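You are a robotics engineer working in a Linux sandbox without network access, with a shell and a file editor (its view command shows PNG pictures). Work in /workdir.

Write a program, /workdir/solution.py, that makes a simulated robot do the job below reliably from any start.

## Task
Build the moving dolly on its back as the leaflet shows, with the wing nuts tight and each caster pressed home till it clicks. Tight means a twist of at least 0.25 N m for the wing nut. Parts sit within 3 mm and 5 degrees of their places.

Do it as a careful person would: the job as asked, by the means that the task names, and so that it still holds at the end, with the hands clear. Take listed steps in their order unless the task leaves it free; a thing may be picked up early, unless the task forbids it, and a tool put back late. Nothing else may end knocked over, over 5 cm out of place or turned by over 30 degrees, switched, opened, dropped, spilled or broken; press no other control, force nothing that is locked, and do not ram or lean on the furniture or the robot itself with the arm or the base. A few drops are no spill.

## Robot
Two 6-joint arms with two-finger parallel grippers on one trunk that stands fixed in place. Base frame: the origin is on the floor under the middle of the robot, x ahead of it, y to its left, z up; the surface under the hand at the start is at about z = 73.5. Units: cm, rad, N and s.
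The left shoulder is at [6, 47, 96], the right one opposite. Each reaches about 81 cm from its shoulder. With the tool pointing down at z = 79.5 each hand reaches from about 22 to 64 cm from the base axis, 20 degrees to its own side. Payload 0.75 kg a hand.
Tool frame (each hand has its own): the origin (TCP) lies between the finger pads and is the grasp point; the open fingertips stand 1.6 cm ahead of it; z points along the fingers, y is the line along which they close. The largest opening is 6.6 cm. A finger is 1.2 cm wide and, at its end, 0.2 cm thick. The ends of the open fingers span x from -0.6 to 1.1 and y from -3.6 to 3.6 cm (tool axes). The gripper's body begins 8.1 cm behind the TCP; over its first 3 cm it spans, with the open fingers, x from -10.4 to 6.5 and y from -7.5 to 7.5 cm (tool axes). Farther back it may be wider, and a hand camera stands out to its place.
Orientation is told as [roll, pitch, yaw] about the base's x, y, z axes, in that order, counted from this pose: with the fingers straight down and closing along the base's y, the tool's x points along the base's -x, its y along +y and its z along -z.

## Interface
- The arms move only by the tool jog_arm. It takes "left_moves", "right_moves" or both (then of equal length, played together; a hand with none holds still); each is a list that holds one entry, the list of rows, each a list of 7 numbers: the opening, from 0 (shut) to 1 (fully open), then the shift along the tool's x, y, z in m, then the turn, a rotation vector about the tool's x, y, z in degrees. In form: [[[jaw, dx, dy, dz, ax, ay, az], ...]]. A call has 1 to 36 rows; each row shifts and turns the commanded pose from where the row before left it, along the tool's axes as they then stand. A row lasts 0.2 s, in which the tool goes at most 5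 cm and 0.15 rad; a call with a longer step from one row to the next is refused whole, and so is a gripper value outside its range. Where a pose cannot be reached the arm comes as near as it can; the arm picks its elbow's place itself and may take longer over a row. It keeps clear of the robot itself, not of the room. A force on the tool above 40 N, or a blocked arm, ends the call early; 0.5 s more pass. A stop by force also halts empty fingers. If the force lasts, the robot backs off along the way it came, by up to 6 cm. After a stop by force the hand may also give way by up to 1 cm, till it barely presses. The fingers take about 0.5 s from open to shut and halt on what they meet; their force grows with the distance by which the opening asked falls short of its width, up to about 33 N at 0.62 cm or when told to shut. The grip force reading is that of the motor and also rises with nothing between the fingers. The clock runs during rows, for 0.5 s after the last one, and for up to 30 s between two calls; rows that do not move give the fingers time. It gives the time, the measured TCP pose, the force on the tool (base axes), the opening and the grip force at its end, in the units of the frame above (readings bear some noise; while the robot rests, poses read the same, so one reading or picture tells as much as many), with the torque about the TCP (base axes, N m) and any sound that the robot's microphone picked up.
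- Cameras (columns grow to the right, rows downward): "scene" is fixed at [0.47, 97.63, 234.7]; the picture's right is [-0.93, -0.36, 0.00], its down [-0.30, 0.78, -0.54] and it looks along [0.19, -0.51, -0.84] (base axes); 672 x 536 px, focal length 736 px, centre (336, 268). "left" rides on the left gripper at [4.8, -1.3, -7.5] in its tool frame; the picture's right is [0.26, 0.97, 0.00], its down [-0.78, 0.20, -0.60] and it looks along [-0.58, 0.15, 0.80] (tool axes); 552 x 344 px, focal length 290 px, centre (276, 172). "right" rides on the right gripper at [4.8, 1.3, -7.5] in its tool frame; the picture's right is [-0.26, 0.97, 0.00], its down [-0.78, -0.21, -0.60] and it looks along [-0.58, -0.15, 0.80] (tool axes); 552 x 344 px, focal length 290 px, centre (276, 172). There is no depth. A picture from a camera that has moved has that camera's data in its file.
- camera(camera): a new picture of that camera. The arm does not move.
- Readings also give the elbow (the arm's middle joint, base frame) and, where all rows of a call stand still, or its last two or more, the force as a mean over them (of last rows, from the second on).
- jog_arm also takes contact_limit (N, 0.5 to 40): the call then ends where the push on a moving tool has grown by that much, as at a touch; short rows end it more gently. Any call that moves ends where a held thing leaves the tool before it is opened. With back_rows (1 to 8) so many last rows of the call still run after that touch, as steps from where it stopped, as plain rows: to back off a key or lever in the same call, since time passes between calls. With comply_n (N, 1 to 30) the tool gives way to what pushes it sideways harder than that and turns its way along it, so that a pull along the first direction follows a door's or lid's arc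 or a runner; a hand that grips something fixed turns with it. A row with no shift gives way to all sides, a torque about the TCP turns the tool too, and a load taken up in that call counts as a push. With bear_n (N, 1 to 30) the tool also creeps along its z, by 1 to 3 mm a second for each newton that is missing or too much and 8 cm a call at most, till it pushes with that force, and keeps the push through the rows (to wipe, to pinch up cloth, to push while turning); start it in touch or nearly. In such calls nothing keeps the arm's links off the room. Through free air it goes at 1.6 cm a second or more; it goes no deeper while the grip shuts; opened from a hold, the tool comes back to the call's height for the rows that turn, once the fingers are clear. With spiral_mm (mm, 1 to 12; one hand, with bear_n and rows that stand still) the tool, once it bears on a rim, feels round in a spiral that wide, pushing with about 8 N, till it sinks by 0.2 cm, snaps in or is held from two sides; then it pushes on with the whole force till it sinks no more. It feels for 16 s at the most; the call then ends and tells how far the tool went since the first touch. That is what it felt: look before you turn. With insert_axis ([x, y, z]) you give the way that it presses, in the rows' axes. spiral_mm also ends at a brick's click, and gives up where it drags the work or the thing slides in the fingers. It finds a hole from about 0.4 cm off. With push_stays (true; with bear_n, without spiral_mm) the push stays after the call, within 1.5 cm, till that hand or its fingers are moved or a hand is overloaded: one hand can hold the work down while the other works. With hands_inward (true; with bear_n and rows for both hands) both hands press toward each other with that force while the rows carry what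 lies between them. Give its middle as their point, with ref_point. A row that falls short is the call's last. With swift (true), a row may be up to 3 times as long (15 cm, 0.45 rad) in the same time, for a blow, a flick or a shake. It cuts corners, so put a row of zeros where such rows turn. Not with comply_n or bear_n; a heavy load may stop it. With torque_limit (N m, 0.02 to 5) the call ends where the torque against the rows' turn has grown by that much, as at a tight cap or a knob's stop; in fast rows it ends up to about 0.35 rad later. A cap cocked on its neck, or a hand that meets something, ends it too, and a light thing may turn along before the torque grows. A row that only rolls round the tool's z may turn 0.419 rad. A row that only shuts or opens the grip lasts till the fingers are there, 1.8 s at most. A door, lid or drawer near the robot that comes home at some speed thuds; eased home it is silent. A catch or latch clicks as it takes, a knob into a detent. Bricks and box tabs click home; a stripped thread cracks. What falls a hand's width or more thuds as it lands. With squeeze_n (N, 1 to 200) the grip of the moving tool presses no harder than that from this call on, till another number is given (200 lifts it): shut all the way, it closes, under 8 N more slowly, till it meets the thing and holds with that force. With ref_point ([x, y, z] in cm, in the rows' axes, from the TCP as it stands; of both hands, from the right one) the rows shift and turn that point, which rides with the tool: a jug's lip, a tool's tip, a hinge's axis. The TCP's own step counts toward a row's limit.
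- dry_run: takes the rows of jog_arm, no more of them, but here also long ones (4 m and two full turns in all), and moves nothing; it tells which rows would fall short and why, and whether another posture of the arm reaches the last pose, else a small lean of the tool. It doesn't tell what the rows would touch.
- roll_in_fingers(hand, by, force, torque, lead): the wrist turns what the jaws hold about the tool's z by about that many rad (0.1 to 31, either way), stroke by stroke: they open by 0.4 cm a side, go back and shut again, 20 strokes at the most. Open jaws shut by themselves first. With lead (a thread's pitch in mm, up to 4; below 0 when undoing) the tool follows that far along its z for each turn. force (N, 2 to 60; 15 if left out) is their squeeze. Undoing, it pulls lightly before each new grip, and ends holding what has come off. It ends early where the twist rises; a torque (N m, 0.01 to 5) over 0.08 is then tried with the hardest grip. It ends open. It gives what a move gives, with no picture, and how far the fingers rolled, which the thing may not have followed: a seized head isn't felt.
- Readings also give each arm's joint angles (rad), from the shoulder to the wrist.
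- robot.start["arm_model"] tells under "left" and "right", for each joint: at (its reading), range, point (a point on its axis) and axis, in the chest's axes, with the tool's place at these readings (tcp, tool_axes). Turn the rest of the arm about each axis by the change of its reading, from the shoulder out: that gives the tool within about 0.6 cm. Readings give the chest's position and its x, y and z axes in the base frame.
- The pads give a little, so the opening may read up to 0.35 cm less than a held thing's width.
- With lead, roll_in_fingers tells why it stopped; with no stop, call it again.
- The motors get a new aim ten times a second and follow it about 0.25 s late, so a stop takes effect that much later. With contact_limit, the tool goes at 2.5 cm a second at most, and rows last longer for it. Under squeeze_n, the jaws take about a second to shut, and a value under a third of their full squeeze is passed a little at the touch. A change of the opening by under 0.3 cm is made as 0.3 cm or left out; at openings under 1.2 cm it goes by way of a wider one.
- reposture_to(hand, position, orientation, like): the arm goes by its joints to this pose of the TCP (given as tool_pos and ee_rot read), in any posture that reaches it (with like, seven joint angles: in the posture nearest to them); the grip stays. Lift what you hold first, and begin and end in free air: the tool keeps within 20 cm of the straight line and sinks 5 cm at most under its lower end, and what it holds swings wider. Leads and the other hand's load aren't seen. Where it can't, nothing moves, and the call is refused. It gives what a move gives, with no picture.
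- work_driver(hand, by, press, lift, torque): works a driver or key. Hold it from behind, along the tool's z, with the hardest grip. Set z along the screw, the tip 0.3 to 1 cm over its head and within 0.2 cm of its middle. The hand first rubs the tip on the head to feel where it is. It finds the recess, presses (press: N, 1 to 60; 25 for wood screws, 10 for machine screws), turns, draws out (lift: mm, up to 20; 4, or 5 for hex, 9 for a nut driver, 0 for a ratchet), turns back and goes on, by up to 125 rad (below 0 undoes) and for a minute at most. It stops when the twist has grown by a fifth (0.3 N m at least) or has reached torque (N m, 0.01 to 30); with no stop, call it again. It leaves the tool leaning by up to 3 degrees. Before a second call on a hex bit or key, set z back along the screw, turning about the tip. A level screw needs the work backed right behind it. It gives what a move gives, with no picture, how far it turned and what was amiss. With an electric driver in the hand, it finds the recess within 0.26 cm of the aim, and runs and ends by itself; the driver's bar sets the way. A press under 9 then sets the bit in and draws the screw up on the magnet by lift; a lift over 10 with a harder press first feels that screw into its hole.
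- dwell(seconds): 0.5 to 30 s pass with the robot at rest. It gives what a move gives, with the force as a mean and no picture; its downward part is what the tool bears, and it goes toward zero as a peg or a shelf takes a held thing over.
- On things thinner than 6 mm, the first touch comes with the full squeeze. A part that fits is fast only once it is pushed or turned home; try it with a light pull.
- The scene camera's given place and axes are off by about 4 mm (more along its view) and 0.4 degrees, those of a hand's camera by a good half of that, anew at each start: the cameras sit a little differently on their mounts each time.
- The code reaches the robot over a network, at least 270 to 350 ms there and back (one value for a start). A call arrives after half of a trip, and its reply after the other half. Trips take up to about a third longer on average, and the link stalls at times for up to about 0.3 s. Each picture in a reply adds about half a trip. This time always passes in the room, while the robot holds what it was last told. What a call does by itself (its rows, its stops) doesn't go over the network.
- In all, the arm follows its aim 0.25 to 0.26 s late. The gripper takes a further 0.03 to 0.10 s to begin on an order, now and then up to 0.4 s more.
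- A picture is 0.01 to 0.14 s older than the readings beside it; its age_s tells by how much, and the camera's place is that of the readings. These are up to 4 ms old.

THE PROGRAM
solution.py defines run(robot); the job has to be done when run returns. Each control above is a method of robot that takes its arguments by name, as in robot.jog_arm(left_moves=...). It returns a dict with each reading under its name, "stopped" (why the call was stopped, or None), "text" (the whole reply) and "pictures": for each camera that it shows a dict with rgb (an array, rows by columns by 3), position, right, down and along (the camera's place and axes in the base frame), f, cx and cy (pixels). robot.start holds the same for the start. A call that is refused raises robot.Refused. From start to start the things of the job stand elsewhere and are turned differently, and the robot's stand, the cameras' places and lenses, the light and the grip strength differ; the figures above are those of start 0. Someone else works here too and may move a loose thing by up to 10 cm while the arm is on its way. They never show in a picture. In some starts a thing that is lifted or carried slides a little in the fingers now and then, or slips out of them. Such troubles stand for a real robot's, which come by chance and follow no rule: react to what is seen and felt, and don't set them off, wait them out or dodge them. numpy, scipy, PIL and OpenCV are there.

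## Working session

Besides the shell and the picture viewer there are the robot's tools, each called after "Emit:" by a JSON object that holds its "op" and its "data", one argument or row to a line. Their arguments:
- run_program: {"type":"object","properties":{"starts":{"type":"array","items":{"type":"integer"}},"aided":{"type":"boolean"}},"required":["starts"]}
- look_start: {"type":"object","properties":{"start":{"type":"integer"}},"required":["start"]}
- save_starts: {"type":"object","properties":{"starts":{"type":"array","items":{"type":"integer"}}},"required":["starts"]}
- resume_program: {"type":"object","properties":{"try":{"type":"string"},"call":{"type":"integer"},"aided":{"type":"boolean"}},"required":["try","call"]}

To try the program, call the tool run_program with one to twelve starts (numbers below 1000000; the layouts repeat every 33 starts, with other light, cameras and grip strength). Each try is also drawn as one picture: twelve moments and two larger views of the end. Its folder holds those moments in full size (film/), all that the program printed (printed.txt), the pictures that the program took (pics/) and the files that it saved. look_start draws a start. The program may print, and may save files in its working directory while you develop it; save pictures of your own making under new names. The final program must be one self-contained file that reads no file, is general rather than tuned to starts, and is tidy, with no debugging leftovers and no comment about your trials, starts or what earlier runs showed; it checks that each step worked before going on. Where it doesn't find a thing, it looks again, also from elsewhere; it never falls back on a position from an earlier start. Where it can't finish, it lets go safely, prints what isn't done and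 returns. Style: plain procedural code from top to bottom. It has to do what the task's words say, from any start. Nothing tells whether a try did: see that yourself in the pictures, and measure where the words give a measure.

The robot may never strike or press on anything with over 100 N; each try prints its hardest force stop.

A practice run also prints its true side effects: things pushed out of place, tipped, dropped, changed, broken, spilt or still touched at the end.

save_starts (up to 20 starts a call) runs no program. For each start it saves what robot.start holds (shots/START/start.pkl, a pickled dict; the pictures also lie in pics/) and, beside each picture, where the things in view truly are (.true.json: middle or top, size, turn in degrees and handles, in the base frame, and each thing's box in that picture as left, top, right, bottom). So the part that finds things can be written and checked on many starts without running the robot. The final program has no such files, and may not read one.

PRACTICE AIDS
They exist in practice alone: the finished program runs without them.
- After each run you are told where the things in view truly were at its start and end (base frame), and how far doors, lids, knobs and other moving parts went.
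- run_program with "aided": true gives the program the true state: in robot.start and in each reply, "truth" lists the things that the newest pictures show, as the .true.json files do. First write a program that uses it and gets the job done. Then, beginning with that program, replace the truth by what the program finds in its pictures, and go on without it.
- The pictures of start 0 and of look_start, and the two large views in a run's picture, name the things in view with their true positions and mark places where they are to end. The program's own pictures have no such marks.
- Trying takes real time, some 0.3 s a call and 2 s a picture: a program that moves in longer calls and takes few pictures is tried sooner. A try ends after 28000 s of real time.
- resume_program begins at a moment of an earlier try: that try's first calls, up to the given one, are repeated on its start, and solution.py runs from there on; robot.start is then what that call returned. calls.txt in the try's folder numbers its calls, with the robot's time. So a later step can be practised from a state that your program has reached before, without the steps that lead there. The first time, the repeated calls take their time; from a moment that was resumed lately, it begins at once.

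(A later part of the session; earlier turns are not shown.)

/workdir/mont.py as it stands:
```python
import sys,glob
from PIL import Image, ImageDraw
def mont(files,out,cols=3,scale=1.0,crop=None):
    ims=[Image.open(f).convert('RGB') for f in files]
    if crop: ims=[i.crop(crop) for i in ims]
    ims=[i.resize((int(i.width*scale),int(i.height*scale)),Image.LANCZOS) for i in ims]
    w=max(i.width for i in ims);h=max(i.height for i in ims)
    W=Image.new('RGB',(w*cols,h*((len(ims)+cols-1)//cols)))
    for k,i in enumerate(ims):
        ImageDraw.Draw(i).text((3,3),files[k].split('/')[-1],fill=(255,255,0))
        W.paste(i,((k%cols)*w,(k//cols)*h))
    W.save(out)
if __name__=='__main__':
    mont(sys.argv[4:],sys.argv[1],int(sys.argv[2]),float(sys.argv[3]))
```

View /workdir/v/m.png

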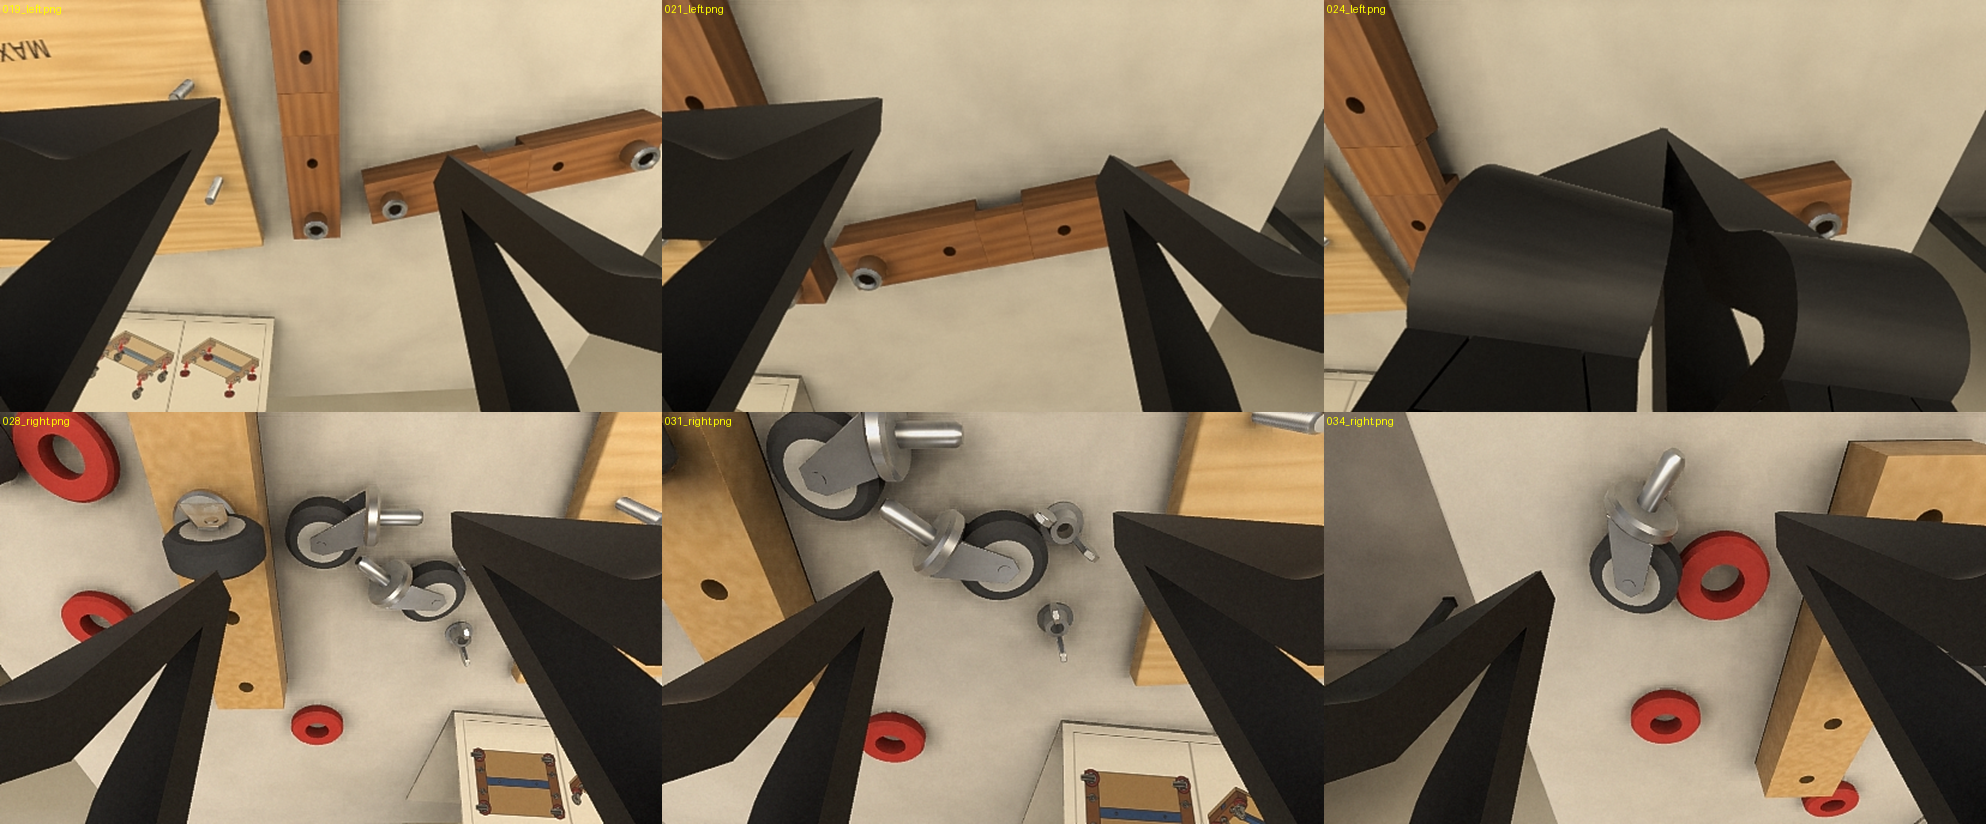

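View /workdir/runs/003_start0/film.png

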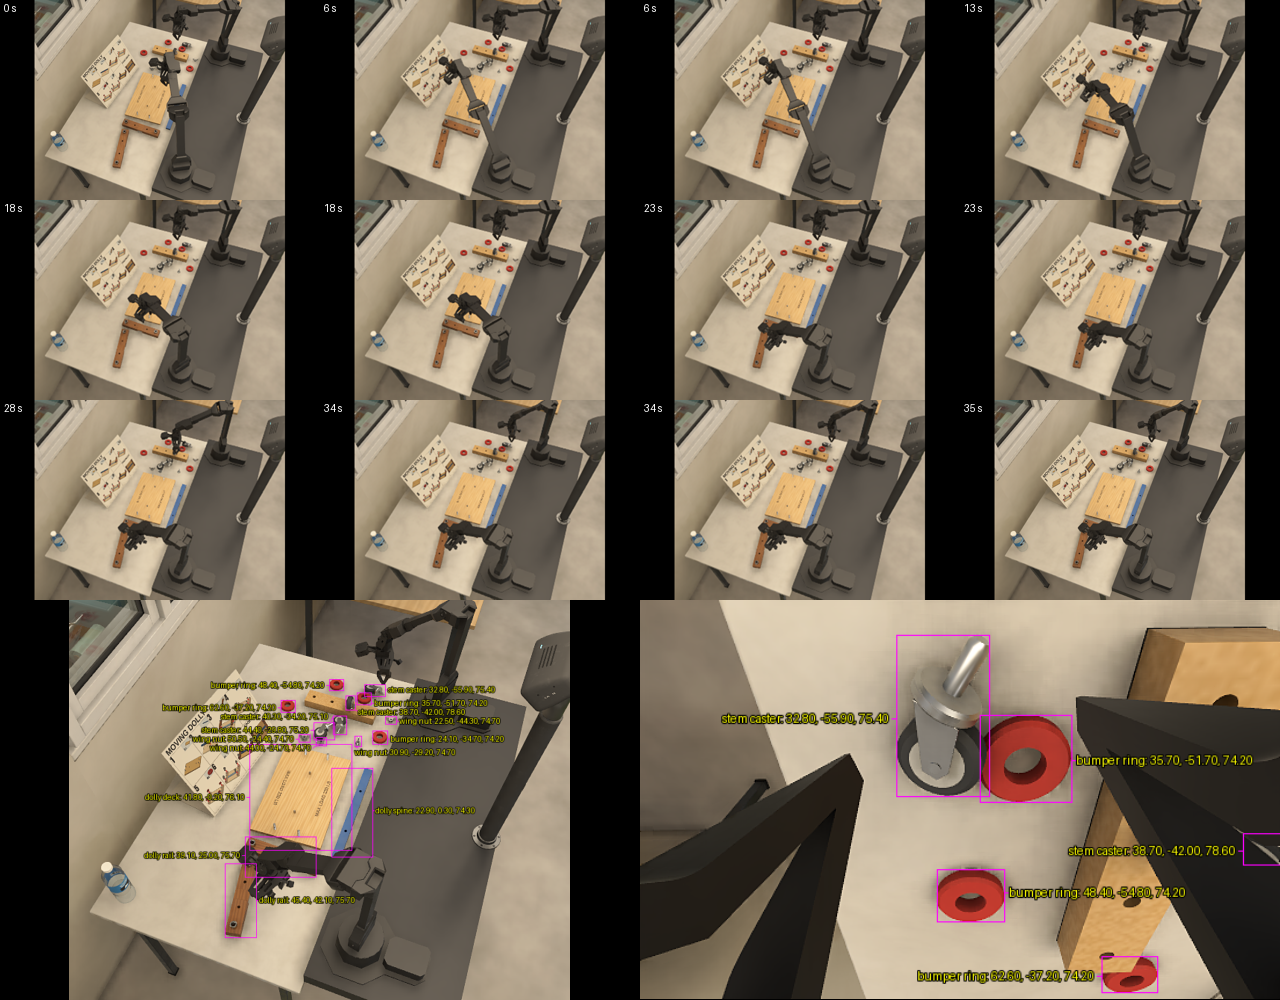

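```bash
cd /workdir && cat > kin.py <<'E'
import numpy as np
from scipy.spatial.transform import Rotation as Rot
R0=np.diag([-1.,1,-1])
J=[0,1,3,4,5,6]
def rot(w):
    return Rot.from_rotvec(w).as_matrix()
def pose(r,h):
    T=np.eye(4); T[:3,3]=r[h+'_tool_pos']; T[:3,:3]=Rot.from_euler('xyz',r[h+'_ee_rot']).as_matrix()@R0; return T
def fk(m,q,chest=(0,0,96.)):
    T=np.eye(4)
    for i,j in enumerate(J):
        a=np.array(m['axis'][j]); a=a/np.linalg.norm(a); p=np.array(m['point'][j])
        R=rot(a*(q[i]-m['at'][j])); S=np.eye(4); S[:3,:3]=R; S[:3,3]=p-R@p
        T=T@S
    M=np.eye(4); M[:3,:3]=np.array(m['tool_axes']).T; M[:3,3]=m['tcp']
    T=T@M; T[:3,3]+=chest
    return T
E
python3 - <<'E'
import pickle,numpy as np
from kin import *
np.set_printoptions(precision=3,suppress=True,linewidth=170)
st=pickle.load(open('shots/0/start.pkl','rb'))
log=pickle.load(open('runs/003_start0/log.pkl','rb'))
for r in log:
    if 'time' not in r: continue
    for h in ['left','right']:
        q=np.array(r[h+'_joint angles'])[J]
        T=fk(st['arm_model'][h],q); P=pose(r,h)
        if h=='left' and r['time']<26 or h=='right' and r['time']>26: print(h,q,T[:3,3]-P[:3,3],np.degrees(Rot.from_matrix(T[:3,:3]@P[:3,:3].T).as_rotvec()),r[h+'_force'])
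# zero pose
for s in [0,1,2,7]:
  st=pickle.load(open(f'shots/{s}/start.pkl','rb'))
  for h in ['left','right']:
    m=st['arm_model'][h]
    T=np.eye(4); out=[]
    for i,j in enumerate(J):
        a=np.array(m['axis'][j]); a=a/np.linalg.norm(a); p=np.array(m['point'][j])
        out.append((T[:3,:3]@a,T[:3,:3]@p+T[:3,3]))
        R=rot(a*(0-m['at'][j])); S=np.eye(4); S[:3,:3]=R; S[:3,3]=p-R@p
        T=T@S
    if s<1:
        for o in out: print(h,*o)
    print(fk(m,np.zeros(6))[:3].ravel())
E
```

```text
left [ 0.986  0.408  1.286 -0.372  1.239  1.07 ] [0.078 0.016 0.081] [-0.125 -0.176  0.053] [5.9, -9.3, 1.3]
left [ 0.661  0.536  1.03  -0.134  1.26   0.426] [-0.007 -0.02  -0.062] [-0.052  0.025  0.037] [-7.2, 5.8, -3.8]
left [ 0.78   0.934  0.29  -0.159  1.607  0.489] [ 0.026  0.034 -0.029] [ 0.021 -0.057 -0.061] [-4.9, 3.8, 0.4]
left [ 0.78   0.99   0.218 -0.161  1.651  0.485] [ 0.023  0.041 -0.058] [0.018 0.064 0.066] [1.6, -0.8, -0.8]
left [ 0.796  0.764  0.951 -0.232  1.084  0.606] [0.011 0.003 0.006] [-0.073 -0.008 -0.045] [11.2, -10.2, -0.3]
left [ 0.686  0.552  1.339 -0.218  0.885  0.536] [-0.033  0.02  -0.095] [0.075 0.08  0.036] [8.3, -6.9, -1.6]
left [ 0.463  0.332  1.689 -0.115  0.716  0.278] [0.03  0.007 0.037] [ 0.027 -0.015  0.075] [7.5, -3.1, -0.5]
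left [0.644 0.045 1.904 0.009 1.194 0.38 ] [ 0.023  0.039 -0.03 ] [-0.019 -0.019 -0.002] [4.8, -5.1, -1.1]
left [ 0.19  -0.038  2.272  0.019  0.913 -0.084] [ 0.046 -0.009  0.024] [ 0.027 -0.042  0.015] [4.3, 0.2, 0.3]
left [ 0.19  -0.038  2.278  0.019  0.906 -0.086] [-0.024  0.01  -0.027] [ 0.049  0.01  -0.093] [4.2, -0.2, 0.0]
left [ 0.19  -0.038  2.278  0.019  0.906 -0.086] [-0.004 -0.    -0.017] [ 0.049  0.01  -0.093] [5.1, -0.6, -1.5]
right [ 0.367  0.016  2.103 -0.002  1.018  0.106] [0.023 0.022 0.007] [ 0.051 -0.021  0.071] [1.2, 0.2, 3.2]
right [ 0.485  0.347  1.827 -0.002  0.979  0.225] [ 0.05  -0.026  0.031] [ 0.006 -0.063 -0.098] [-4.4, -2.5, 0.8]
right [-0.354 -0.035  2.398  0.01   0.791 -0.627] [-0.009  0.021  0.004] [ 0.064 -0.034  0.065] [6.2, -2.1, -1.3]
left [ 0.  0. -1.] [ 6.   47.   -4.81]
left [0. 1. 0.] [ 6. 47.  0.]
left [ 0.  1. -0.] [11.96  47.001 30.003]
left [-0.  0. -1.] [11.961 46.995 49.998]
left [-0.  1. -0.] [11.957 47.003 59.997]
left [ 0.  0. -1.] [11.951 46.997 70.478]
[  1.      0.001  -0.001  11.943  -0.001   1.     -0.     47.003   0.001   0.      1.    175.98 ]
right [0. 0. 1.] [  6.  -47.   -4.8]
right [-0.  1.  0.] [  6. -47.   0.]
right [-0.  1. -0.] [ 11.951 -47.001  29.998]
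right [0. 0. 1.] [ 11.952 -47.005  50.005]
right [-0.  1. -0.] [ 11.953 -47.     60.007]
right [-0. -0.  1.] [ 11.956 -46.996  70.478]
[  1.     -0.001  -0.001  11.943   0.001   1.     -0.    -47.001   0.001   0.      1.    175.979]
[  1.      0.001  -0.001  11.945  -0.001   1.      0.     47.      0.001  -0.      1.    175.97 ]
[  1.     -0.001  -0.001  11.956   0.001   1.      0.    -46.999   0.001  -0.      1.    175.977]
[  1.      0.001  -0.001  11.936  -0.001   1.     -0.     46.998   0.001   0.      1.    175.975]
[  1.     -0.001  -0.001  11.947   0.001   1.     -0.    -46.999   0.001   0.      1.    175.985]
[  1.      0.001  -0.001  11.963  -0.001   1.      0.     47.005   0.001  -0.      1.    175.972]
[  1.     -0.001  -0.001  11.939   0.001   1.      0.    -47.003   0.001  -0.      1.    175.963]
```

```bash
cd /workdir && cat > base.py <<'E'
import numpy as np, pickle
from scipy.spatial.transform import Rotation as Rot
R0=np.diag([-1.,1,-1])
J=[0,1,3,4,5,6]
SIDE={'left':1,'right':-1}
LO=np.array([-3.05,-1.81,0.035,-3.05,-1.83,-3.05]); HI=np.array([3.05,1.22,3.10,3.05,2.19,3.05])
def rx(a): c,s=np.cos(a),np.sin(a); return np.array([[1,0,0],[0,c,-s],[0,s,c]])
def ry(a): c,s=np.cos(a),np.sin(a); return np.array([[c,0,s],[0,1,0],[-s,0,c]])
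def rz(a): c,s=np.cos(a),np.sin(a); return np.array([[c,-s,0],[s,c,0],[0,0,1]])
def rot(w): return Rot.from_rotvec(w).as_matrix()
def rotvec(R): return Rot.from_matrix(R).as_rotvec()
def frame(R,p):
    T=np.eye(4); T[:3,:3]=R; T[:3,3]=p; return T
def inv(T): return frame(T[:3,:3].T,-T[:3,:3].T@T[:3,3])
def rpy(r,p,y): return Rot.from_euler('xyz',[r,p,y],degrees=True).as_matrix()@R0
def pose(r,h): return frame(Rot.from_euler('xyz',r[h+'_ee_rot']).as_matrix()@R0,r[h+'_tool_pos'])
def fk(h,q):
    s=-SIDE[h]
    R=rz(s*q[0])@ry(q[1]); p=np.array([6,47*SIDE[h],96.])+R@[5.95,0,30]
    R=R@ry(q[2]); p=p+R@[0,0,30]
    R=R@rz(s*q[3])@ry(q[4])@rz(s*q[5])
    return frame(R,p+R@[0,0,19.98])
def ik(h,T,near=None):
    s=-SIDE[h]
    w=T[:3,3]-19.98*T[:3,2]-[6,47*SIDE[h],96.]
    a=np.arctan2(w[1],w[0]); r=np.hypot(w[0],w[1]); L=np.hypot(5.95,30); b=np.arctan2(5.95,30)
    c=(r*r+w[2]**2-L*L-900)/(60*L)
    if abs(c)>1: return None
    e=np.arccos(c)
    q1=np.arctan2(r,w[2])-np.arctan2(30*np.sin(e),L+30*np.cos(e))-b
    M=(rz(a)@ry(q1+e+b)).T@T[:3,:3]
    best=None
    for g in (1,-1):
        q=np.array([s*a,q1,e+b,s*np.arctan2(g*M[1,2],g*M[0,2]),g*np.arccos(np.clip(M[2,2],-1,1)),s*np.arctan2(g*M[2,1],-g*M[2,0])])
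        if (q<LO).any() or (q>HI).any(): continue
        d=np.abs(q-near).sum() if near is not None else abs(q[3])
        if best is None or d<best[0]: best=(d,q)
    return None if best is None else best[1]
def rows_of(T0,Ts,jaw):
    rows=[]
    for T in Ts:
        D=inv(T0)@T; rows.append([jaw]+list(D[:3,3]/100)+list(np.degrees(rotvec(D[:3,:3])))); T0=T
    return rows
def line(A,B,step=3.,turn=0.12):
    w=rotvec(A[:3,:3].T@B[:3,:3]); d=B[:3,3]-A[:3,3]
    n=int(max(np.linalg.norm(d)/step,np.linalg.norm(w)/turn))+1
    return [frame(A[:3,:3]@rot(w*k/n),A[:3,3]+d*k/n) for k in range(1,n+1)]
def jline(h,qa,qb,step=3.,turn=0.12):
    for n in range(1,200):
        Ts=[fk(h,qa+(qb-qa)*k/n) for k in range(n+1)]
        if all(np.linalg.norm(a[:3,3]-b[:3,3])<step and np.linalg.norm(rotvec(a[:3,:3].T@b[:3,:3]))<turn for a,b in zip(Ts,Ts[1:])): return Ts[1:]
E
cat > ex2.py <<'E'
def run(robot):
    np.set_printoptions(precision=2,suppress=True,linewidth=170)
    log=[dict(kind='start',r=robot.start)]
    cmd={h:pose(robot.start,h) for h in SIDE}; last={'r':robot.start}
    def go(h,T,jaw=1.0,joint=True):
        qa=ik(h,cmd[h]); qb=ik(h,T,qa)
        if qb is None or qb[2]<0.45: print('unreach',h,T[:3,3]); return False
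        Ts=jline(h,qa,qb) if joint else line(cmd[h],T)
        while Ts:
            r=robot.jog_arm(**{h+'_moves':[rows_of(cmd[h],Ts[:36],jaw)]}); cmd[h]=Ts[:36][-1]; Ts=Ts[36:]
        last['r']=r
        log.append(dict(kind='move',h=h,cmd=T,qc=qb,r=r))
        if r['stopped']: print(r['text'])
        return True
    def snap(h):
        r=robot.camera(camera=h); log.append(dict(kind='pic',h=h,r=r,at=last['r']))
    def look(h,p,dist,az,tilt,spin=0):
        # tool z aimed near p from the azimuth az
        R=rz(np.radians(az))@ry(-np.radians(tilt))@rz(np.radians(spin))@R0
        T=frame(R,np.array(p)-R@[0,0,dist])
        if T[2,3]<81.5: T[2,3]=81.5
        if go(h,T): snap(h)
    tr=robot.start['truth']
    deck=[t for t in tr if t['name']=='dolly deck'][0]['centre']
    rng=np.random.default_rng(1)
    go('right',frame(rpy(0,0,0),[30,-47,100]))
    for h in ('left','right'):
        s=SIDE[h]
        for k in range(22):
            p=np.array(deck)+[rng.uniform(-14,0),s*rng.uniform(4,20),0]
            look(h,p,rng.uniform(8,22),-s*rng.uniform(0,70),rng.uniform(-10,30) if k%4 else rng.uniform(35,55),rng.uniform(-50,50))
        if h=='left':
            for t in tr:
                if t['name']=='dolly rail':
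                    for k in range(3):
                        look(h,np.array(t['centre'])+[rng.uniform(-8,2),0,0],rng.uniform(7,14),rng.uniform(-90,60),rng.uniform(-10,25))
                if t['name']=='dolly spine':
                    for k in range(3):
                        look(h,np.array(t['centre'])+[0,rng.uniform(0,15),0],rng.uniform(8,16),rng.uniform(-90,-20),rng.uniform(0,25))
        go(h,frame(rpy(0,0,0),[30,47*s,100]))
    for name,n in (('stem caster',3),('wing nut',3),('bumper ring',2)):
        for t in [t for t in tr if t['name']==name][1:3]:
            for k in range(n):
                look('right',t['centre'],rng.uniform(6,9),rng.uniform(-60,80),rng.uniform(-10,30))
    snap('scene')
    pickle.dump(log,open('log.pkl','wb'))
E
cat base.py ex2.py > solution.py; python3 - <<'E'
import sys; sys.path.insert(0,'/workdir')
from base import *
st=pickle.load(open('/workdir/shots/0/start.pkl','rb'))
log=pickle.load(open('/workdir/runs/003_start0/log.pkl','rb'))
for r in log[::4]:
    for h in SIDE:
        q=np.array(r[h+'_joint angles'])[J]; print(np.round(ik(h,pose(r,h))-q,3), np.round(fk(h,q)[:3,3]-pose(r,h)[:3,3],2)) if r['time']>20 else 0
E
```

```text
[-0.001 -0.     0.001  0.001 -0.001 -0.001] [ 0.02 -0.01  0.02]
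[ 0.     0.001 -0.001  0.001  0.001  0.001] [-0.   -0.03 -0.  ]
[-0.001 -0.    -0.     0.001 -0.     0.001] [-0.03  0.   -0.02]
[ 0.     0.001 -0.001  0.001  0.001  0.001] [-0.   -0.03 -0.  ]
[-0.001  0.     0.001  0.001 -0.001 -0.001] [ 0.   -0.    0.03]
[ 0.001  0.     0.001  0.    -0.001  0.   ] [ 0.04 -0.03  0.03]
```

Emit:
{"op": "run_program", "data": {
  "starts": [2,5],
  "aided": true
}}

```text
start 2: the program ran to its end; ended at 212 s after 140 calls; force stops 2, the hardest at 56 N; side effects: none; picture: runs/004_start2/film.png
truly, at the start (base frame, cm): dolly deck middle [43.2, -0.1, 76.1], turned -90.0 degrees; dolly spine middle [21.7, -9.6, 74.3], turned -90.0 degrees; dolly rail middle [36.6, 23.7, 75.7], turned -88.0 degrees; dolly rail middle [49.2, 42.4, 75.7], turned -109.0 degrees; bumper ring middle [24.3, -34.5, 74.2], turned -107.0 degrees; bumper ring middle [38.1, -33.4, 74.2], turned -97.0 degrees; bumper ring middle [51.2, -34.3, 74.2], turned 86.0 degrees; bumper ring middle [65.3, -26.0, 74.2], turned 87.0 degrees; wing nut middle [32.1, -23.5, 74.7], turned 37.0 degrees; stem caster middle [24.6, -50.1, 75.1], turned -13.0 degrees; wing nut middle [39.5, -24.0, 74.7], turned -96.0 degrees; stem caster middle [52.6, -50.5, 75.2], turned -169.0 degrees; wing nut middle [46.0, -24.5, 74.7], turned -89.0 degrees; stem caster middle [67.9, -35.7, 75.1], turned -158.0 degrees; wing nut middle [57.4, -27.1, 74.7], turned 41.0 degrees; stem caster middle [40.5, -53.2, 75.1], turned 94.0 degrees
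truly, at the end (base frame, cm): dolly deck middle [43.2, -0.1, 76.1], turned -90.0 degrees; dolly spine middle [21.7, -9.6, 74.3], turned -90.0 degrees; dolly rail middle [36.6, 23.7, 75.7], turned -88.0 degrees; dolly rail middle [49.2, 42.4, 75.7], turned -109.0 degrees; bumper ring middle [24.3, -34.5, 74.2], turned -107.0 degrees; bumper ring middle [38.1, -33.4, 74.2], turned -97.0 degrees; bumper ring middle [51.2, -34.3, 74.2], turned 86.0 degrees; bumper ring middle [65.3, -26.0, 74.2], turned 87.0 degrees; stem caster middle [24.6, -50.1, 75.1], turned -13.0 degrees; wing nut middle [39.5, -24.0, 74.7], turned -96.0 degrees; stem caster middle [52.7, -51.3, 75.2], turned -176.0 degrees; wing nut middle [44.1, -23.7, 74.7], turned -107.0 degrees; stem caster middle [67.9, -35.7, 75.1], turned -158.0 degrees; wing nut middle [57.4, -27.1, 74.7], turned 41.0 degrees; stem caster middle [40.0, -54.2, 75.2], turned 118.0 degrees; caster stand middle [45.8, -43.2, 75.2], turned -95.0 degrees
time: 167.0
left_tool_pos: [19.72, 16.96, 101.93]
left_ee_rot: [0.192, -0.044, 0.18]
left_force: [-0.1, -0.5, -0.1]
left_wrist_torque: [0.03, -0.01, 0.03]
left_width: 6.6
left_grasp_force: 0.0
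left_joint angles: [1.19, 0.03, 0.0, 1.684, 3.063, -1.607, -1.763]
left_elbow: [8.49, 40.59, 125.79]
right_tool_pos: [38.58, -27.52, 75.86]
right_ee_rot: [-0.123, -0.515, 0.981]
right_force: [0.4, 0.7, 1.7]
right_wrist_torque: [-0.16, 0.05, 0.0]
right_width: 6.6
right_grasp_force: 0.0
right_joint angles: [0.469, 0.41, 0.0, 2.365, 2.405, 0.197, -2.859]
right_elbow: [21.6, -39.12, 121.09]
right joints allow a turn about the tool's z of: [5.934, -0.175]
chest position: [0.01, 0.01, 95.99]
chest axes: [[1.0, 0.0001, 0.0], [-0.0001, 1.0, 0.0], [0.0, 0.0, 1.0]]
stops so far: 1, the hardest at 56 N
stopped in row 2 (right hand): the force on the tool passed its limit at 56 N (the readings are from after the stop); the commanded pose is now the measured one
time: 172.4
left_tool_pos: [19.71, 16.97, 101.94]
left_ee_rot: [0.192, -0.044, 0.18]
left_force: [-0.8, 0.1, -0.2]
left_wrist_torque: [0.0, 0.02, -0.02]
left_width: 6.6
left_grasp_force: 0.1
left_joint angles: [1.19, 0.03, 0.0, 1.684, 3.063, -1.607, -1.763]
left_elbow: [8.5, 40.71, 125.8]
right_tool_pos: [47.79, -57.08, 75.67]
right_ee_rot: [0.213, -0.632, 0.59]
right_force: [6.2, 0.6, -0.5]
right_wrist_torque: [-0.14, -0.08, -0.01]
right_width: 6.18
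right_grasp_force: 0.1
right_joint angles: [-0.524, 0.653, 0.0, 1.888, 1.0, 0.812, -1.976]
right_elbow: [25.91, -58.52, 116.19]
right joints allow a turn about the tool's z of: [4.887, -1.047]
chest position: [0.01, 0.02, 95.99]
chest axes: [[1.0, 0.0003, 0.0], [-0.0003, 1.0, -0.0001], [0.0, 0.0001, 1.0]]
stops so far: 2, the hardest at 56 N
stopped in row 3 (right hand): the force on the tool passed its limit at 47 N (the readings are from after the stop); the commanded pose is now the measured one
unreach right [ 67.16 -35.35  82.92]

start 5: the program ran to its end; ended at 210 s after 142 calls; force stops 1, the hardest at 53 N; side effects: none; picture: runs/004_start5/film.png
truly, at the start (base frame, cm): dolly deck middle [43.9, 2.7, 76.1], turned -89.0 degrees; dolly spine middle [23.5, 4.0, 74.3], turned -86.0 degrees; dolly rail middle [41.5, 29.9, 75.7], turned -88.0 degrees; dolly rail middle [34.2, 41.7, 75.7], turned -70.0 degrees; bumper ring middle [24.5, -23.0, 74.2], turned 26.0 degrees; bumper ring middle [56.5, -48.6, 74.2], turned 48.0 degrees; bumper ring middle [34.4, -28.9, 74.2], turned 158.0 degrees; bumper ring middle [63.8, -20.3, 74.2], turned -111.0 degrees; wing nut middle [53.0, -27.9, 74.7], turned 122.0 degrees; stem caster middle [25.6, -48.6, 75.1], turned 30.0 degrees; wing nut middle [40.8, -21.6, 74.7], turned -101.0 degrees; stem caster middle [42.4, -50.1, 75.1], turned 91.0 degrees; wing nut middle [47.1, -22.5, 74.7], turned -113.0 degrees; stem caster middle [45.7, -43.2, 75.1], turned 64.0 degrees; wing nut middle [42.9, -31.2, 74.7], turned 6.0 degrees; stem caster middle [63.2, -36.1, 75.1], turned -38.0 degrees
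truly, at the end (base frame, cm): dolly deck middle [43.9, 2.7, 76.1], turned -89.0 degrees; dolly spine middle [23.5, 4.0, 74.3], turned -86.0 degrees; dolly rail middle [41.5, 29.9, 75.7], turned -88.0 degrees; dolly rail middle [34.2, 41.7, 75.7], turned -70.0 degrees; bumper ring middle [24.5, -23.0, 74.2], turned 26.0 degrees; bumper ring middle [56.5, -48.6, 74.2], turned 48.0 degrees; bumper ring middle [32.7, -28.2, 74.2], turned 155.0 degrees; bumper ring middle [63.8, -20.3, 74.2], turned -111.0 degrees; wing nut middle [53.0, -27.9, 74.7], turned 122.0 degrees; stem caster middle [25.6, -48.6, 75.1], turned 30.0 degrees; wing nut middle [40.8, -21.6, 74.7], turned -101.0 degrees; stem caster middle [42.4, -50.1, 75.1], turned 91.0 degrees; wing nut middle [47.1, -22.5, 74.7], turned -113.0 degrees; stem caster middle [45.7, -43.2, 75.1], turned 64.0 degrees; wing nut middle [42.9, -31.2, 74.7], turned 6.0 degrees; stem caster middle [63.2, -36.1, 75.1], turned -38.0 degrees
time: 164.9
left_tool_pos: [21.77, 11.49, 87.57]
left_ee_rot: [-0.023, -0.066, 0.635]
left_force: [0.1, -1.3, 0.6]
left_wrist_torque: [0.14, 0.05, -0.01]
left_width: 6.6
left_grasp_force: 0.0
left_joint angles: [1.189, 0.257, 0.0, 1.878, 3.06, -1.004, -1.276]
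left_elbow: [11.0, 34.63, 123.5]
right_tool_pos: [37.23, -27.33, 76.48]
right_ee_rot: [0.477, -0.709, -0.103]
right_force: [-1.0, 0.4, 2.9]
right_wrist_torque: [-0.1, 0.13, -0.03]
right_width: 6.6
right_grasp_force: 0.1
right_joint angles: [0.559, 0.483, 0.0, 2.56, -0.009, -0.731, 0.49]
right_elbow: [22.3, -36.8, 119.79]
right joints allow a turn about the tool's z of: [2.443, -3.491]
chest position: [-0.0, 0.01, 95.99]
chest axes: [[1.0, 0.0001, 0.0], [-0.0001, 1.0, 0.0], [0.0, 0.0, 1.0]]
stops so far: 1, the hardest at 53 N
stopped in row 3 (right hand): the force on the tool passed its limit at 53 N (the readings are from after the stop); the commanded pose is now the measured one
```

```bash
cd /workdir; ls runs
```

```text
003_start0
004_start2
004_start5
```

```bash
cd /workdir && python3 - <<'E'
from base import *
np.set_printoptions(precision=1,suppress=True,linewidth=190,sign=' ',floatmode='fixed')
for s in (2,5):
    log=pickle.load(open(f'runs/004_start{s}/log.pkl','rb'))
    prev={}
    for h in SIDE:
      E=[];D=[]
      for e in log:
        if e['kind']!='move' or e['h']!=h: continue
        if e['r']['stopped']: break
        q=np.array(e['r'][h+'_joint angles'])[J]
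        if h in prev:
            E.append((q-e['qc'])*1000); D.append(e['qc']-prev[h])
            if s==2 and h=='right' and len(E)<16: print(h,np.round(q,1),np.sign(D[-1]),E[-1],np.array(e['r'][h+'_force']))
        prev[h]=e['qc']
      E=np.array(E);D=np.array(D)
      print(s,h,'pos',np.array([np.median(E[D[:,j]>0.1,j]) for j in range(6)]),'neg',np.array([np.median(E[D[:,j]<-0.1,j]) for j in range(6)]),'sd',np.array([np.std(E[D[:,j]>0.1,j]) for j in range(6)]))
E
python3 mont.py v/m.png 4 0.9 $(ls runs/004_start2/pics/*_left.png | sed -n '2~2p' | head -16)
```

```text
2 left pos [   -3.0   -14.6   -38.1  2224.3 -1825.6 -2593.7] neg [    0.6    25.9    12.9  2941.8 -1372.7 -1606.6] sd [  309.1   191.3   494.6  1429.7  1195.1  1448.3]
right [ 1.5 -0.3  2.8 -1.4  0.8  2.5] [ 1.0  1.0  1.0 -1.0 -1.0  1.0] [-14.1  -0.7  -7.4   2.2   6.6  -7.8] [-0.9  1.2  1.3]
right [ 1.0  0.2  2.2 -0.7  0.3  1.4] [-1.0  1.0 -1.0  1.0 -1.0 -1.0] [ 2.7 -3.8  2.2 -9.7 10.4 10.2] [-1.7 -2.6  2.9]
right [ 0.8  0.8  1.1 -0.1  1.5  0.1] [-1.0  1.0 -1.0  1.0  1.0 -1.0] [ 2.3 -1.2  5.6 -8.7 -1.3 -0.9] [-6.6 -7.0 -0.2]
right [ 0.8  0.2  1.8 -0.1  0.8 -0.1] [-1.0 -1.0  1.0 -1.0 -1.0 -1.0] [ 5.0 19.8 -9.1 -7.5 11.9  4.0] [ 5.9  5.4 -1.2]
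right [ 1.0  0.2  2.5  0.9 -0.4 -0.5] [ 1.0  1.0  1.0  1.0 -1.0 -1.0] [ -8.0  -4.0 -10.2  -6.7   6.5  -7.7] [ 1.5  0.0  2.0]
right [ 1.1  0.2  2.3  0.7 -0.0 -0.3] [ 1.0 -1.0 -1.0 -1.0  1.0  1.0] [  -99.2    46.9   369.3  1094.3  -776.8 -1065.5] [-1.1  1.6 -2.9]
right [ 0.7  0.3  2.3  1.5  0.2 -0.7] [-1.0 -1.0  1.0  1.0 -1.0  1.0] [ -147.9   164.7   292.0  1793.1  -549.3 -1787.5] [-3.0 -2.1  2.6]
right [ 0.6  0.2  2.5  1.4  0.4 -1.8] [-1.0 -1.0  1.0  1.0  1.0 -1.0] [ -193.5   286.2   280.9  1349.9  -439.4 -1506.7] [ 4.1  4.0 -3.9]
right [ 0.9  0.2  2.5  2.7  0.2 -3.1] [ 1.0  1.0  1.0 -1.0 -1.0  1.0] [ -472.1   275.6   144.3  3764.2  -217.8 -3788.9] [ 4.5  3.3 -4.3]
right [ 0.8  0.3  2.4  2.0  0.0 -2.1] [-1.0  1.0 -1.0  1.0  1.0 -1.0] [ -115.0  -108.4   678.1  1984.4  -963.0 -2778.8] [-2.3 -3.4  2.4]
right [ 0.9  0.3  2.4  2.6  0.1 -3.1] [ 1.0  1.0 -1.0 -1.0 -1.0 -1.0] [ -211.5  -108.9   717.4  2623.3  -829.8 -2720.2] [ 2.7  2.5 -1.4]
right [-0.1  0.4  2.5  1.8  0.8 -2.0] [-1.0 -1.0  1.0  1.0 -1.0  1.0] [ -587.1   356.3   404.3  1411.1   186.1 -1970.6] [ 0.5  2.9  4.8]
right [ 0.6  0.7  2.7  2.8  1.3 -2.5] [ 1.0  1.0  1.0  1.0 -1.0 -1.0] [ -588.7   501.7   264.8  1691.5  1611.2 -2139.9] [ 4.5 -3.0 14.8]
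right [ 0.5 -0.0  2.4  1.1  0.5 -0.4] [-1.0  1.0 -1.0 -1.0  1.0  1.0] [ -548.3  -232.8   715.6  1185.9  -499.5 -1500.0] [ 0.1  0.9 -2.8]
right [ 0.4  0.4  2.0  0.6  0.7  0.2] [-1.0  1.0 -1.0  1.0  1.0 -1.0] [-412.5  -95.2  507.8  504.0 -543.1 -826.4] [-4.7 -2.4  1.2]
2 right pos [ -472.1    -3.8   188.3  1224.3  -490.3 -1787.5] neg [ -412.5   129.1   483.7  1185.9    11.1 -1289.0] sd [  247.1   227.1   198.5   734.1   268.2  1318.1]
5 left pos [   -1.5   -12.4  -261.2  2460.6 -1684.7 -1728.5] neg [    5.5   181.6    14.5  3086.2 -1222.6  -564.6] sd [  346.6   224.5   390.6  1433.0  1068.6  1647.4]
5 right pos [   38.8   271.8  -609.5  1846.9 -1901.9 -2466.4] neg [  213.0   564.0  -347.7  2295.4  -926.9 -2061.7] sd [  152.7   268.9   634.8  1082.9   682.0  1007.3]
```

View /workdir/v/m.png

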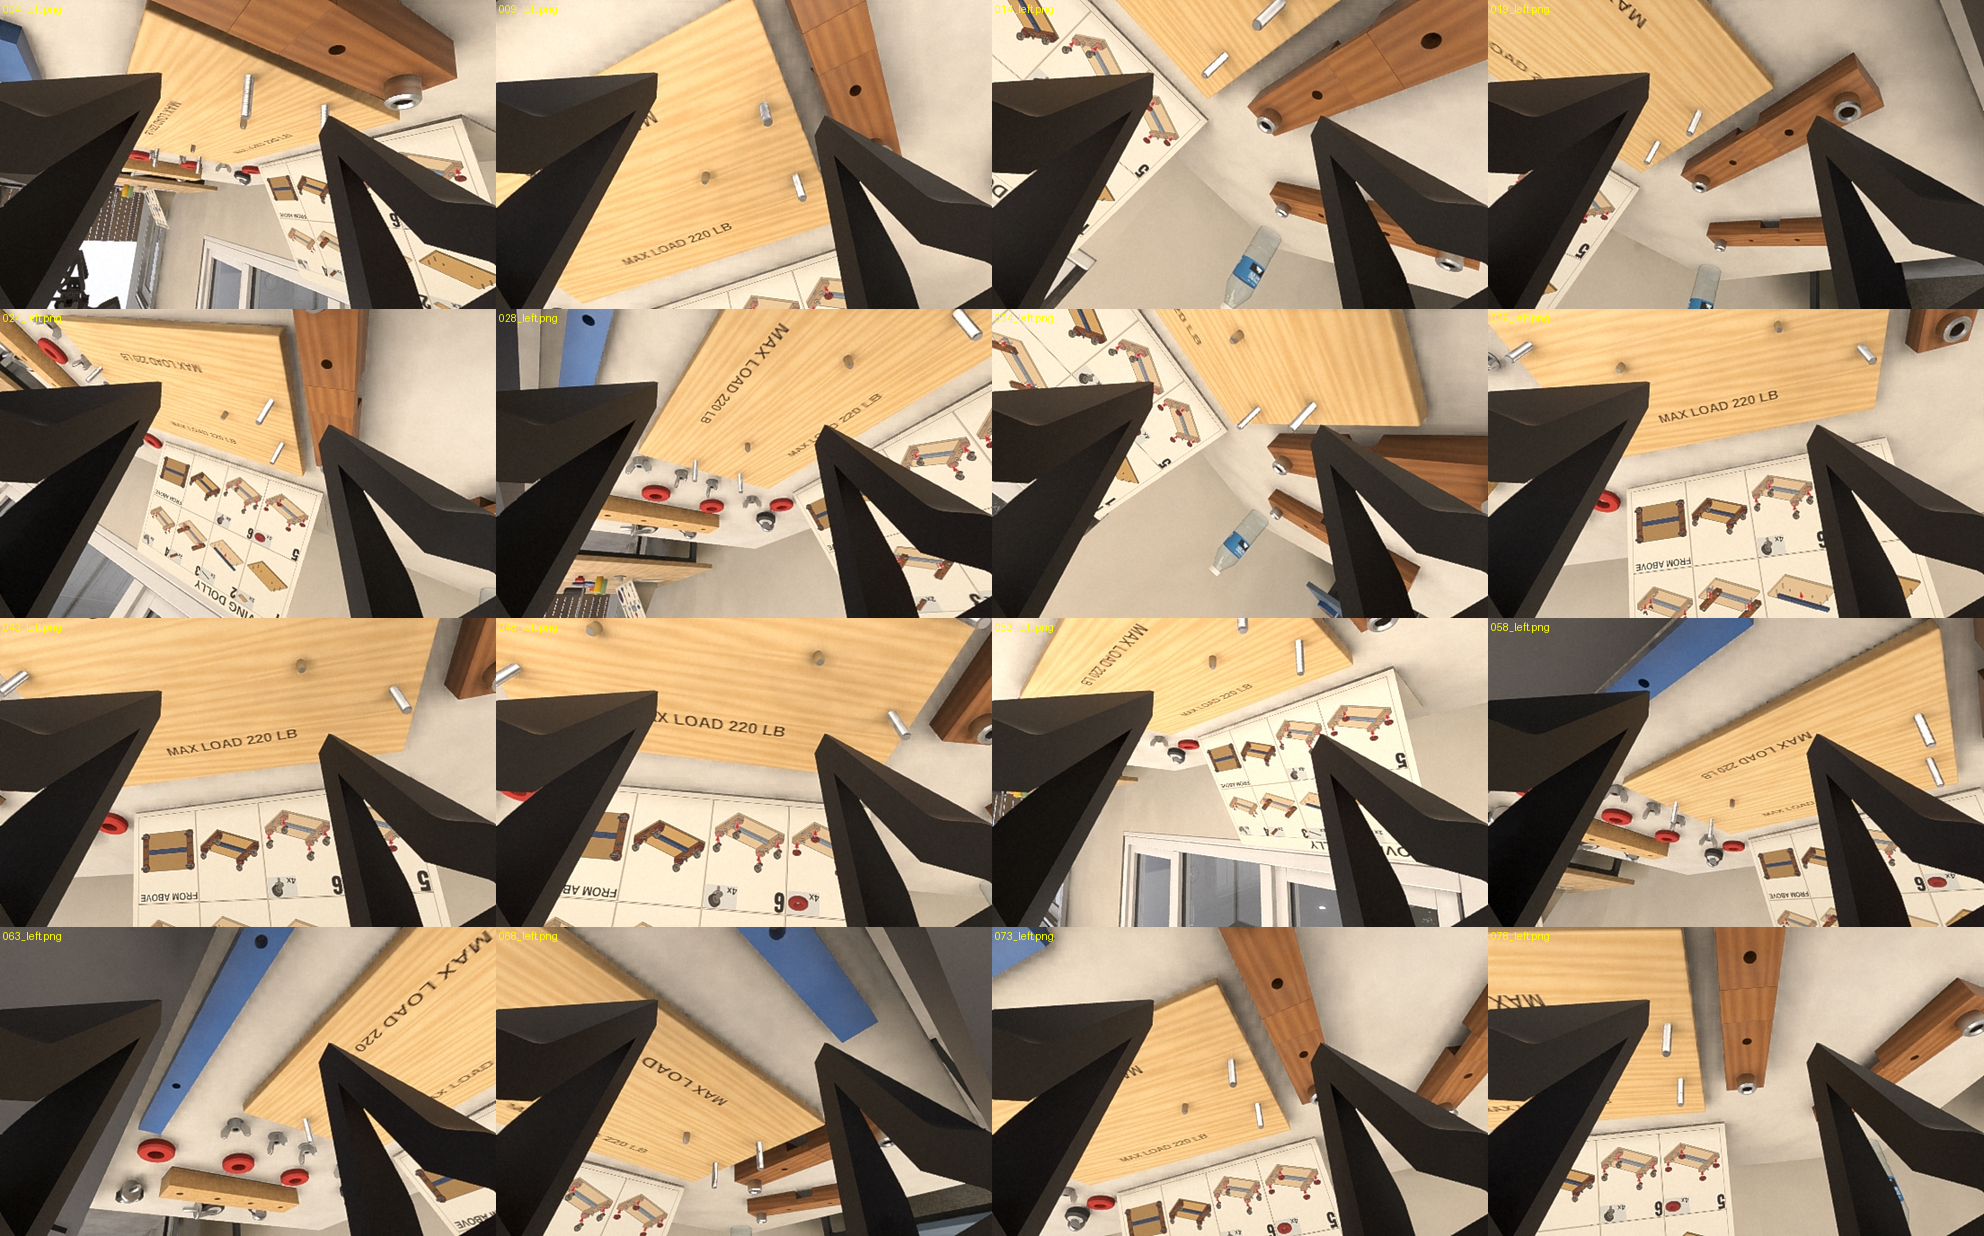

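```bash
cd /workdir && python3 - <<'E'
from base import *
np.set_printoptions(precision=2,suppress=True,linewidth=190,sign=' ',floatmode='fixed')
seen=set()
for s in (2,5):
    log=pickle.load(open(f'runs/004_start{s}/log.pkl','rb'))
    for h in SIDE:
      n=0
      for e in log:
        if e['kind']!='move' or e['h']!=h: continue
        q=np.array(e['r'][h+'_joint angles'])[J]
        extra=[l for l in e['r']['text'].split('\n') if not l.startswith(('left','right','time','chest')) or 'short' in l]
        n+=1
        if n<9: print(h,e['qc'],np.round((q-e['qc'])*1000).astype(int),extra)
log=pickle.load(open(f'runs/003_start0/log.pkl','rb'))
print(log[4]['text'][-400:]); print(log[4].keys())
E
```

```text
left [ 0.41  0.14  2.50 -1.44 -0.47  0.68] [  1  12  -6  18  -6 -13] []
left [ 1.01  0.33  1.68 -0.36  0.96  1.23] [ -3 -11  10   3  -8 -12] []
left [ 0.81  0.39  1.64  0.02  1.19  0.08] [  0 -12  10   2  -7   1] []
left [ 1.07  0.26  1.63 -0.12  1.13  1.61] [ 0 15  9  0 -1 -2] []
left [ 0.99  0.07  2.30 -1.09  0.44  2.41] [ 2  7 -7  8  3 -8] []
left [ 0.93  0.29  1.67  0.01  0.93  0.71] [  3 -15  14  -3  -8   1] []
left [ 1.17  0.17  1.93 -0.30  0.93  1.88] [-3  8 -1 -1 -4 -1] []
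left [ 0.93  0.29  1.55 -0.06  1.13  0.78] [ -1 -15  18  -1 -11   0] []
right [ 0.00 -0.37  2.15  0.00  1.37  0.00] [ 2  7 -6  5 -4 -2] []
right [ 1.56 -0.28  2.80 -1.38  0.75  2.48] [-14  -1  -7   2   7  -8] []
right [ 1.00  0.24  2.20 -0.70  0.30  1.40] [  3  -4   2 -10  10  10] []
right [ 0.84  0.75  1.06 -0.04  1.49  0.09] [ 2 -1  6 -9 -1 -1] []
right [ 0.83  0.17  1.80 -0.05  0.79 -0.11] [ 5 20 -9 -8 12  4] []
right [ 1.05  0.19  2.52  0.95 -0.41 -0.48] [ -8  -4 -10  -7   6  -8] []
right [ 1.19  0.14  1.97 -0.36  0.77  0.76] [  -99    47   369  1094  -777 -1065] ["right hand out of reach, approached as far as the arm can: row 5 (row 5: the arm can't take that pose from this posture; short by 0.7 cm and 0.035 rad)"]
right [ 0.86  0.11  1.99 -0.27  0.73  1.12] [ -148   165   292  1793  -549 -1788] []
left [ 0.29  0.13  2.51 -1.54 -0.53  0.68] [12  6 -5 15 -1 -2] []
left [ 0.96  0.28  1.77 -0.36  0.91  1.19] [  0 -16  15   2  -6  -5] []
left [ 0.76  0.35  1.71  0.02  1.16  0.03] [  0 -13  15   5 -13  -1] []
left [ 1.02  0.20  1.72 -0.12  1.10  1.56] [ -3   9   5  10  -2 -11] []
left [ 0.91  0.02  2.37 -1.13  0.38  2.38] [ 2  9 -9 11  2  4] []
left [ 0.88  0.24  1.75  0.02  0.90  0.64] [  1 -12  14   7  -7  -5] []
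left [ 1.12  0.11  2.02 -0.30  0.89  1.83] [ 0  6 -2  3 -3  5] []
left [ 0.88  0.23  1.63 -0.05  1.10  0.72] [  0 -14  17   3  -5   5] []
right [ 0.00 -0.37  2.15  0.00  1.37  0.00] [ -2   5 -11   5   9   0] []
right [ 1.52 -0.18  2.71  1.72 -0.72 -0.66] [ -9  -6  -4 -12  -3  -4] []
right [ 1.03  0.30  2.10 -0.64  0.34  1.36] [    4    -9    12  3100  -693 -3105] []
right [ 0.87  0.87  0.83 -0.04  1.59  0.11] [   14     0     1  3098 -3188 -3125] []
right [ 0.86  0.25  1.68 -0.06  0.82 -0.07] [   16   469  -610  3125 -2198 -2987] ['right hand out of reach, approached as far as the arm can: row 2 (row 2: joint 4, 6 at its end (1 is at the shoulder); short by 0.8 cm and 0.07 rad)']
right [ 1.08  0.24  2.42  1.09 -0.40 -0.61] [ -170   446 -1261  1968  -882 -2415] ['right hand out of reach, approached as far as the arm can: row 1 (row 1: joint 4, 6 at its end (1 is at the shoulder); short by 0.8 cm and 0.07 rad)']
right [ 1.20  0.22  1.85  2.79 -0.81 -2.39] [ -224   863 -1500    81  -885  -655] ['right hand out of reach, approached as far as the arm can: row 5 (row 5: joint 6 at its end (1 is at the shoulder); short by 0.5 cm and 0.017 rad)']
right [ 0.90  0.18  1.89 -0.27  0.77  1.15] [   71   939 -1615  3146 -2499 -4160] ['right hand out of reach, approached as far as the arm can: row 1 (row 1: the arm is stretched; short by 0.9 cm and 0.052 rad)']
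ot: [-0.007, 0.012, 0.002]
right_force: [-0.2, -0.5, 0.0]
right_wrist_torque: [0.05, 0.02, 0.01]
right_width: 6.6
right_grasp_force: 0.0
right_joint angles: [0.49, -0.127, 0.0, 1.674, 0.0, 1.607, 0.487]
right_elbow: [7.92, -46.01, 126.52]
left joints allow a turn about the tool's z of: [3.491, -2.443]
chest position: [0.0, 0.01, 96.0]
chest axes: [[1.0, 0.0, 0.0], [0.0, 1.0, 0.0], [0.0, 0.0, 1.0]]
dict_keys(['stopped', 'text', 'time', 'left_tool_pos', 'left_ee_rot', 'left_force', 'left_wrist_torque', 'left_width', 'left_grasp_force', 'left_joint angles', 'left_elbow', 'left hand out of reach, approached as far as the arm can', 'right_tool_pos', 'right_ee_rot', 'right_force', 'right_wrist_torque', 'right_width', 'right_grasp_force', 'right_joint angles', 'right_elbow', "left joints allow a turn about the tool's z of", 'chest position', 'chest axes', 'truth', 'pictures'])
```

```bash
cd /workdir && python3 - <<'E'
from PIL import Image
W=Image.new('RGB',(1950,1300))
def put(f,box,xy,s):
    i=Image.open(f).crop(box); W.paste(i.resize((int(i.width*s),int(i.height*s)),Image.BICUBIC),xy)
p='runs/003_start0/pics/'
put(p+'031_right.png',(80,0,380,220),(0,0),4)
put(p+'034_right.png',(200,20,385,180),(1200,0),4)
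put(p+'028_right.png',(120,50,240,150),(1200,650),5)
put(p+'021_left.png',(130,150,370,250),(0,890),4)
W.save('v/z.png')
E
```

```text
(no output)
```

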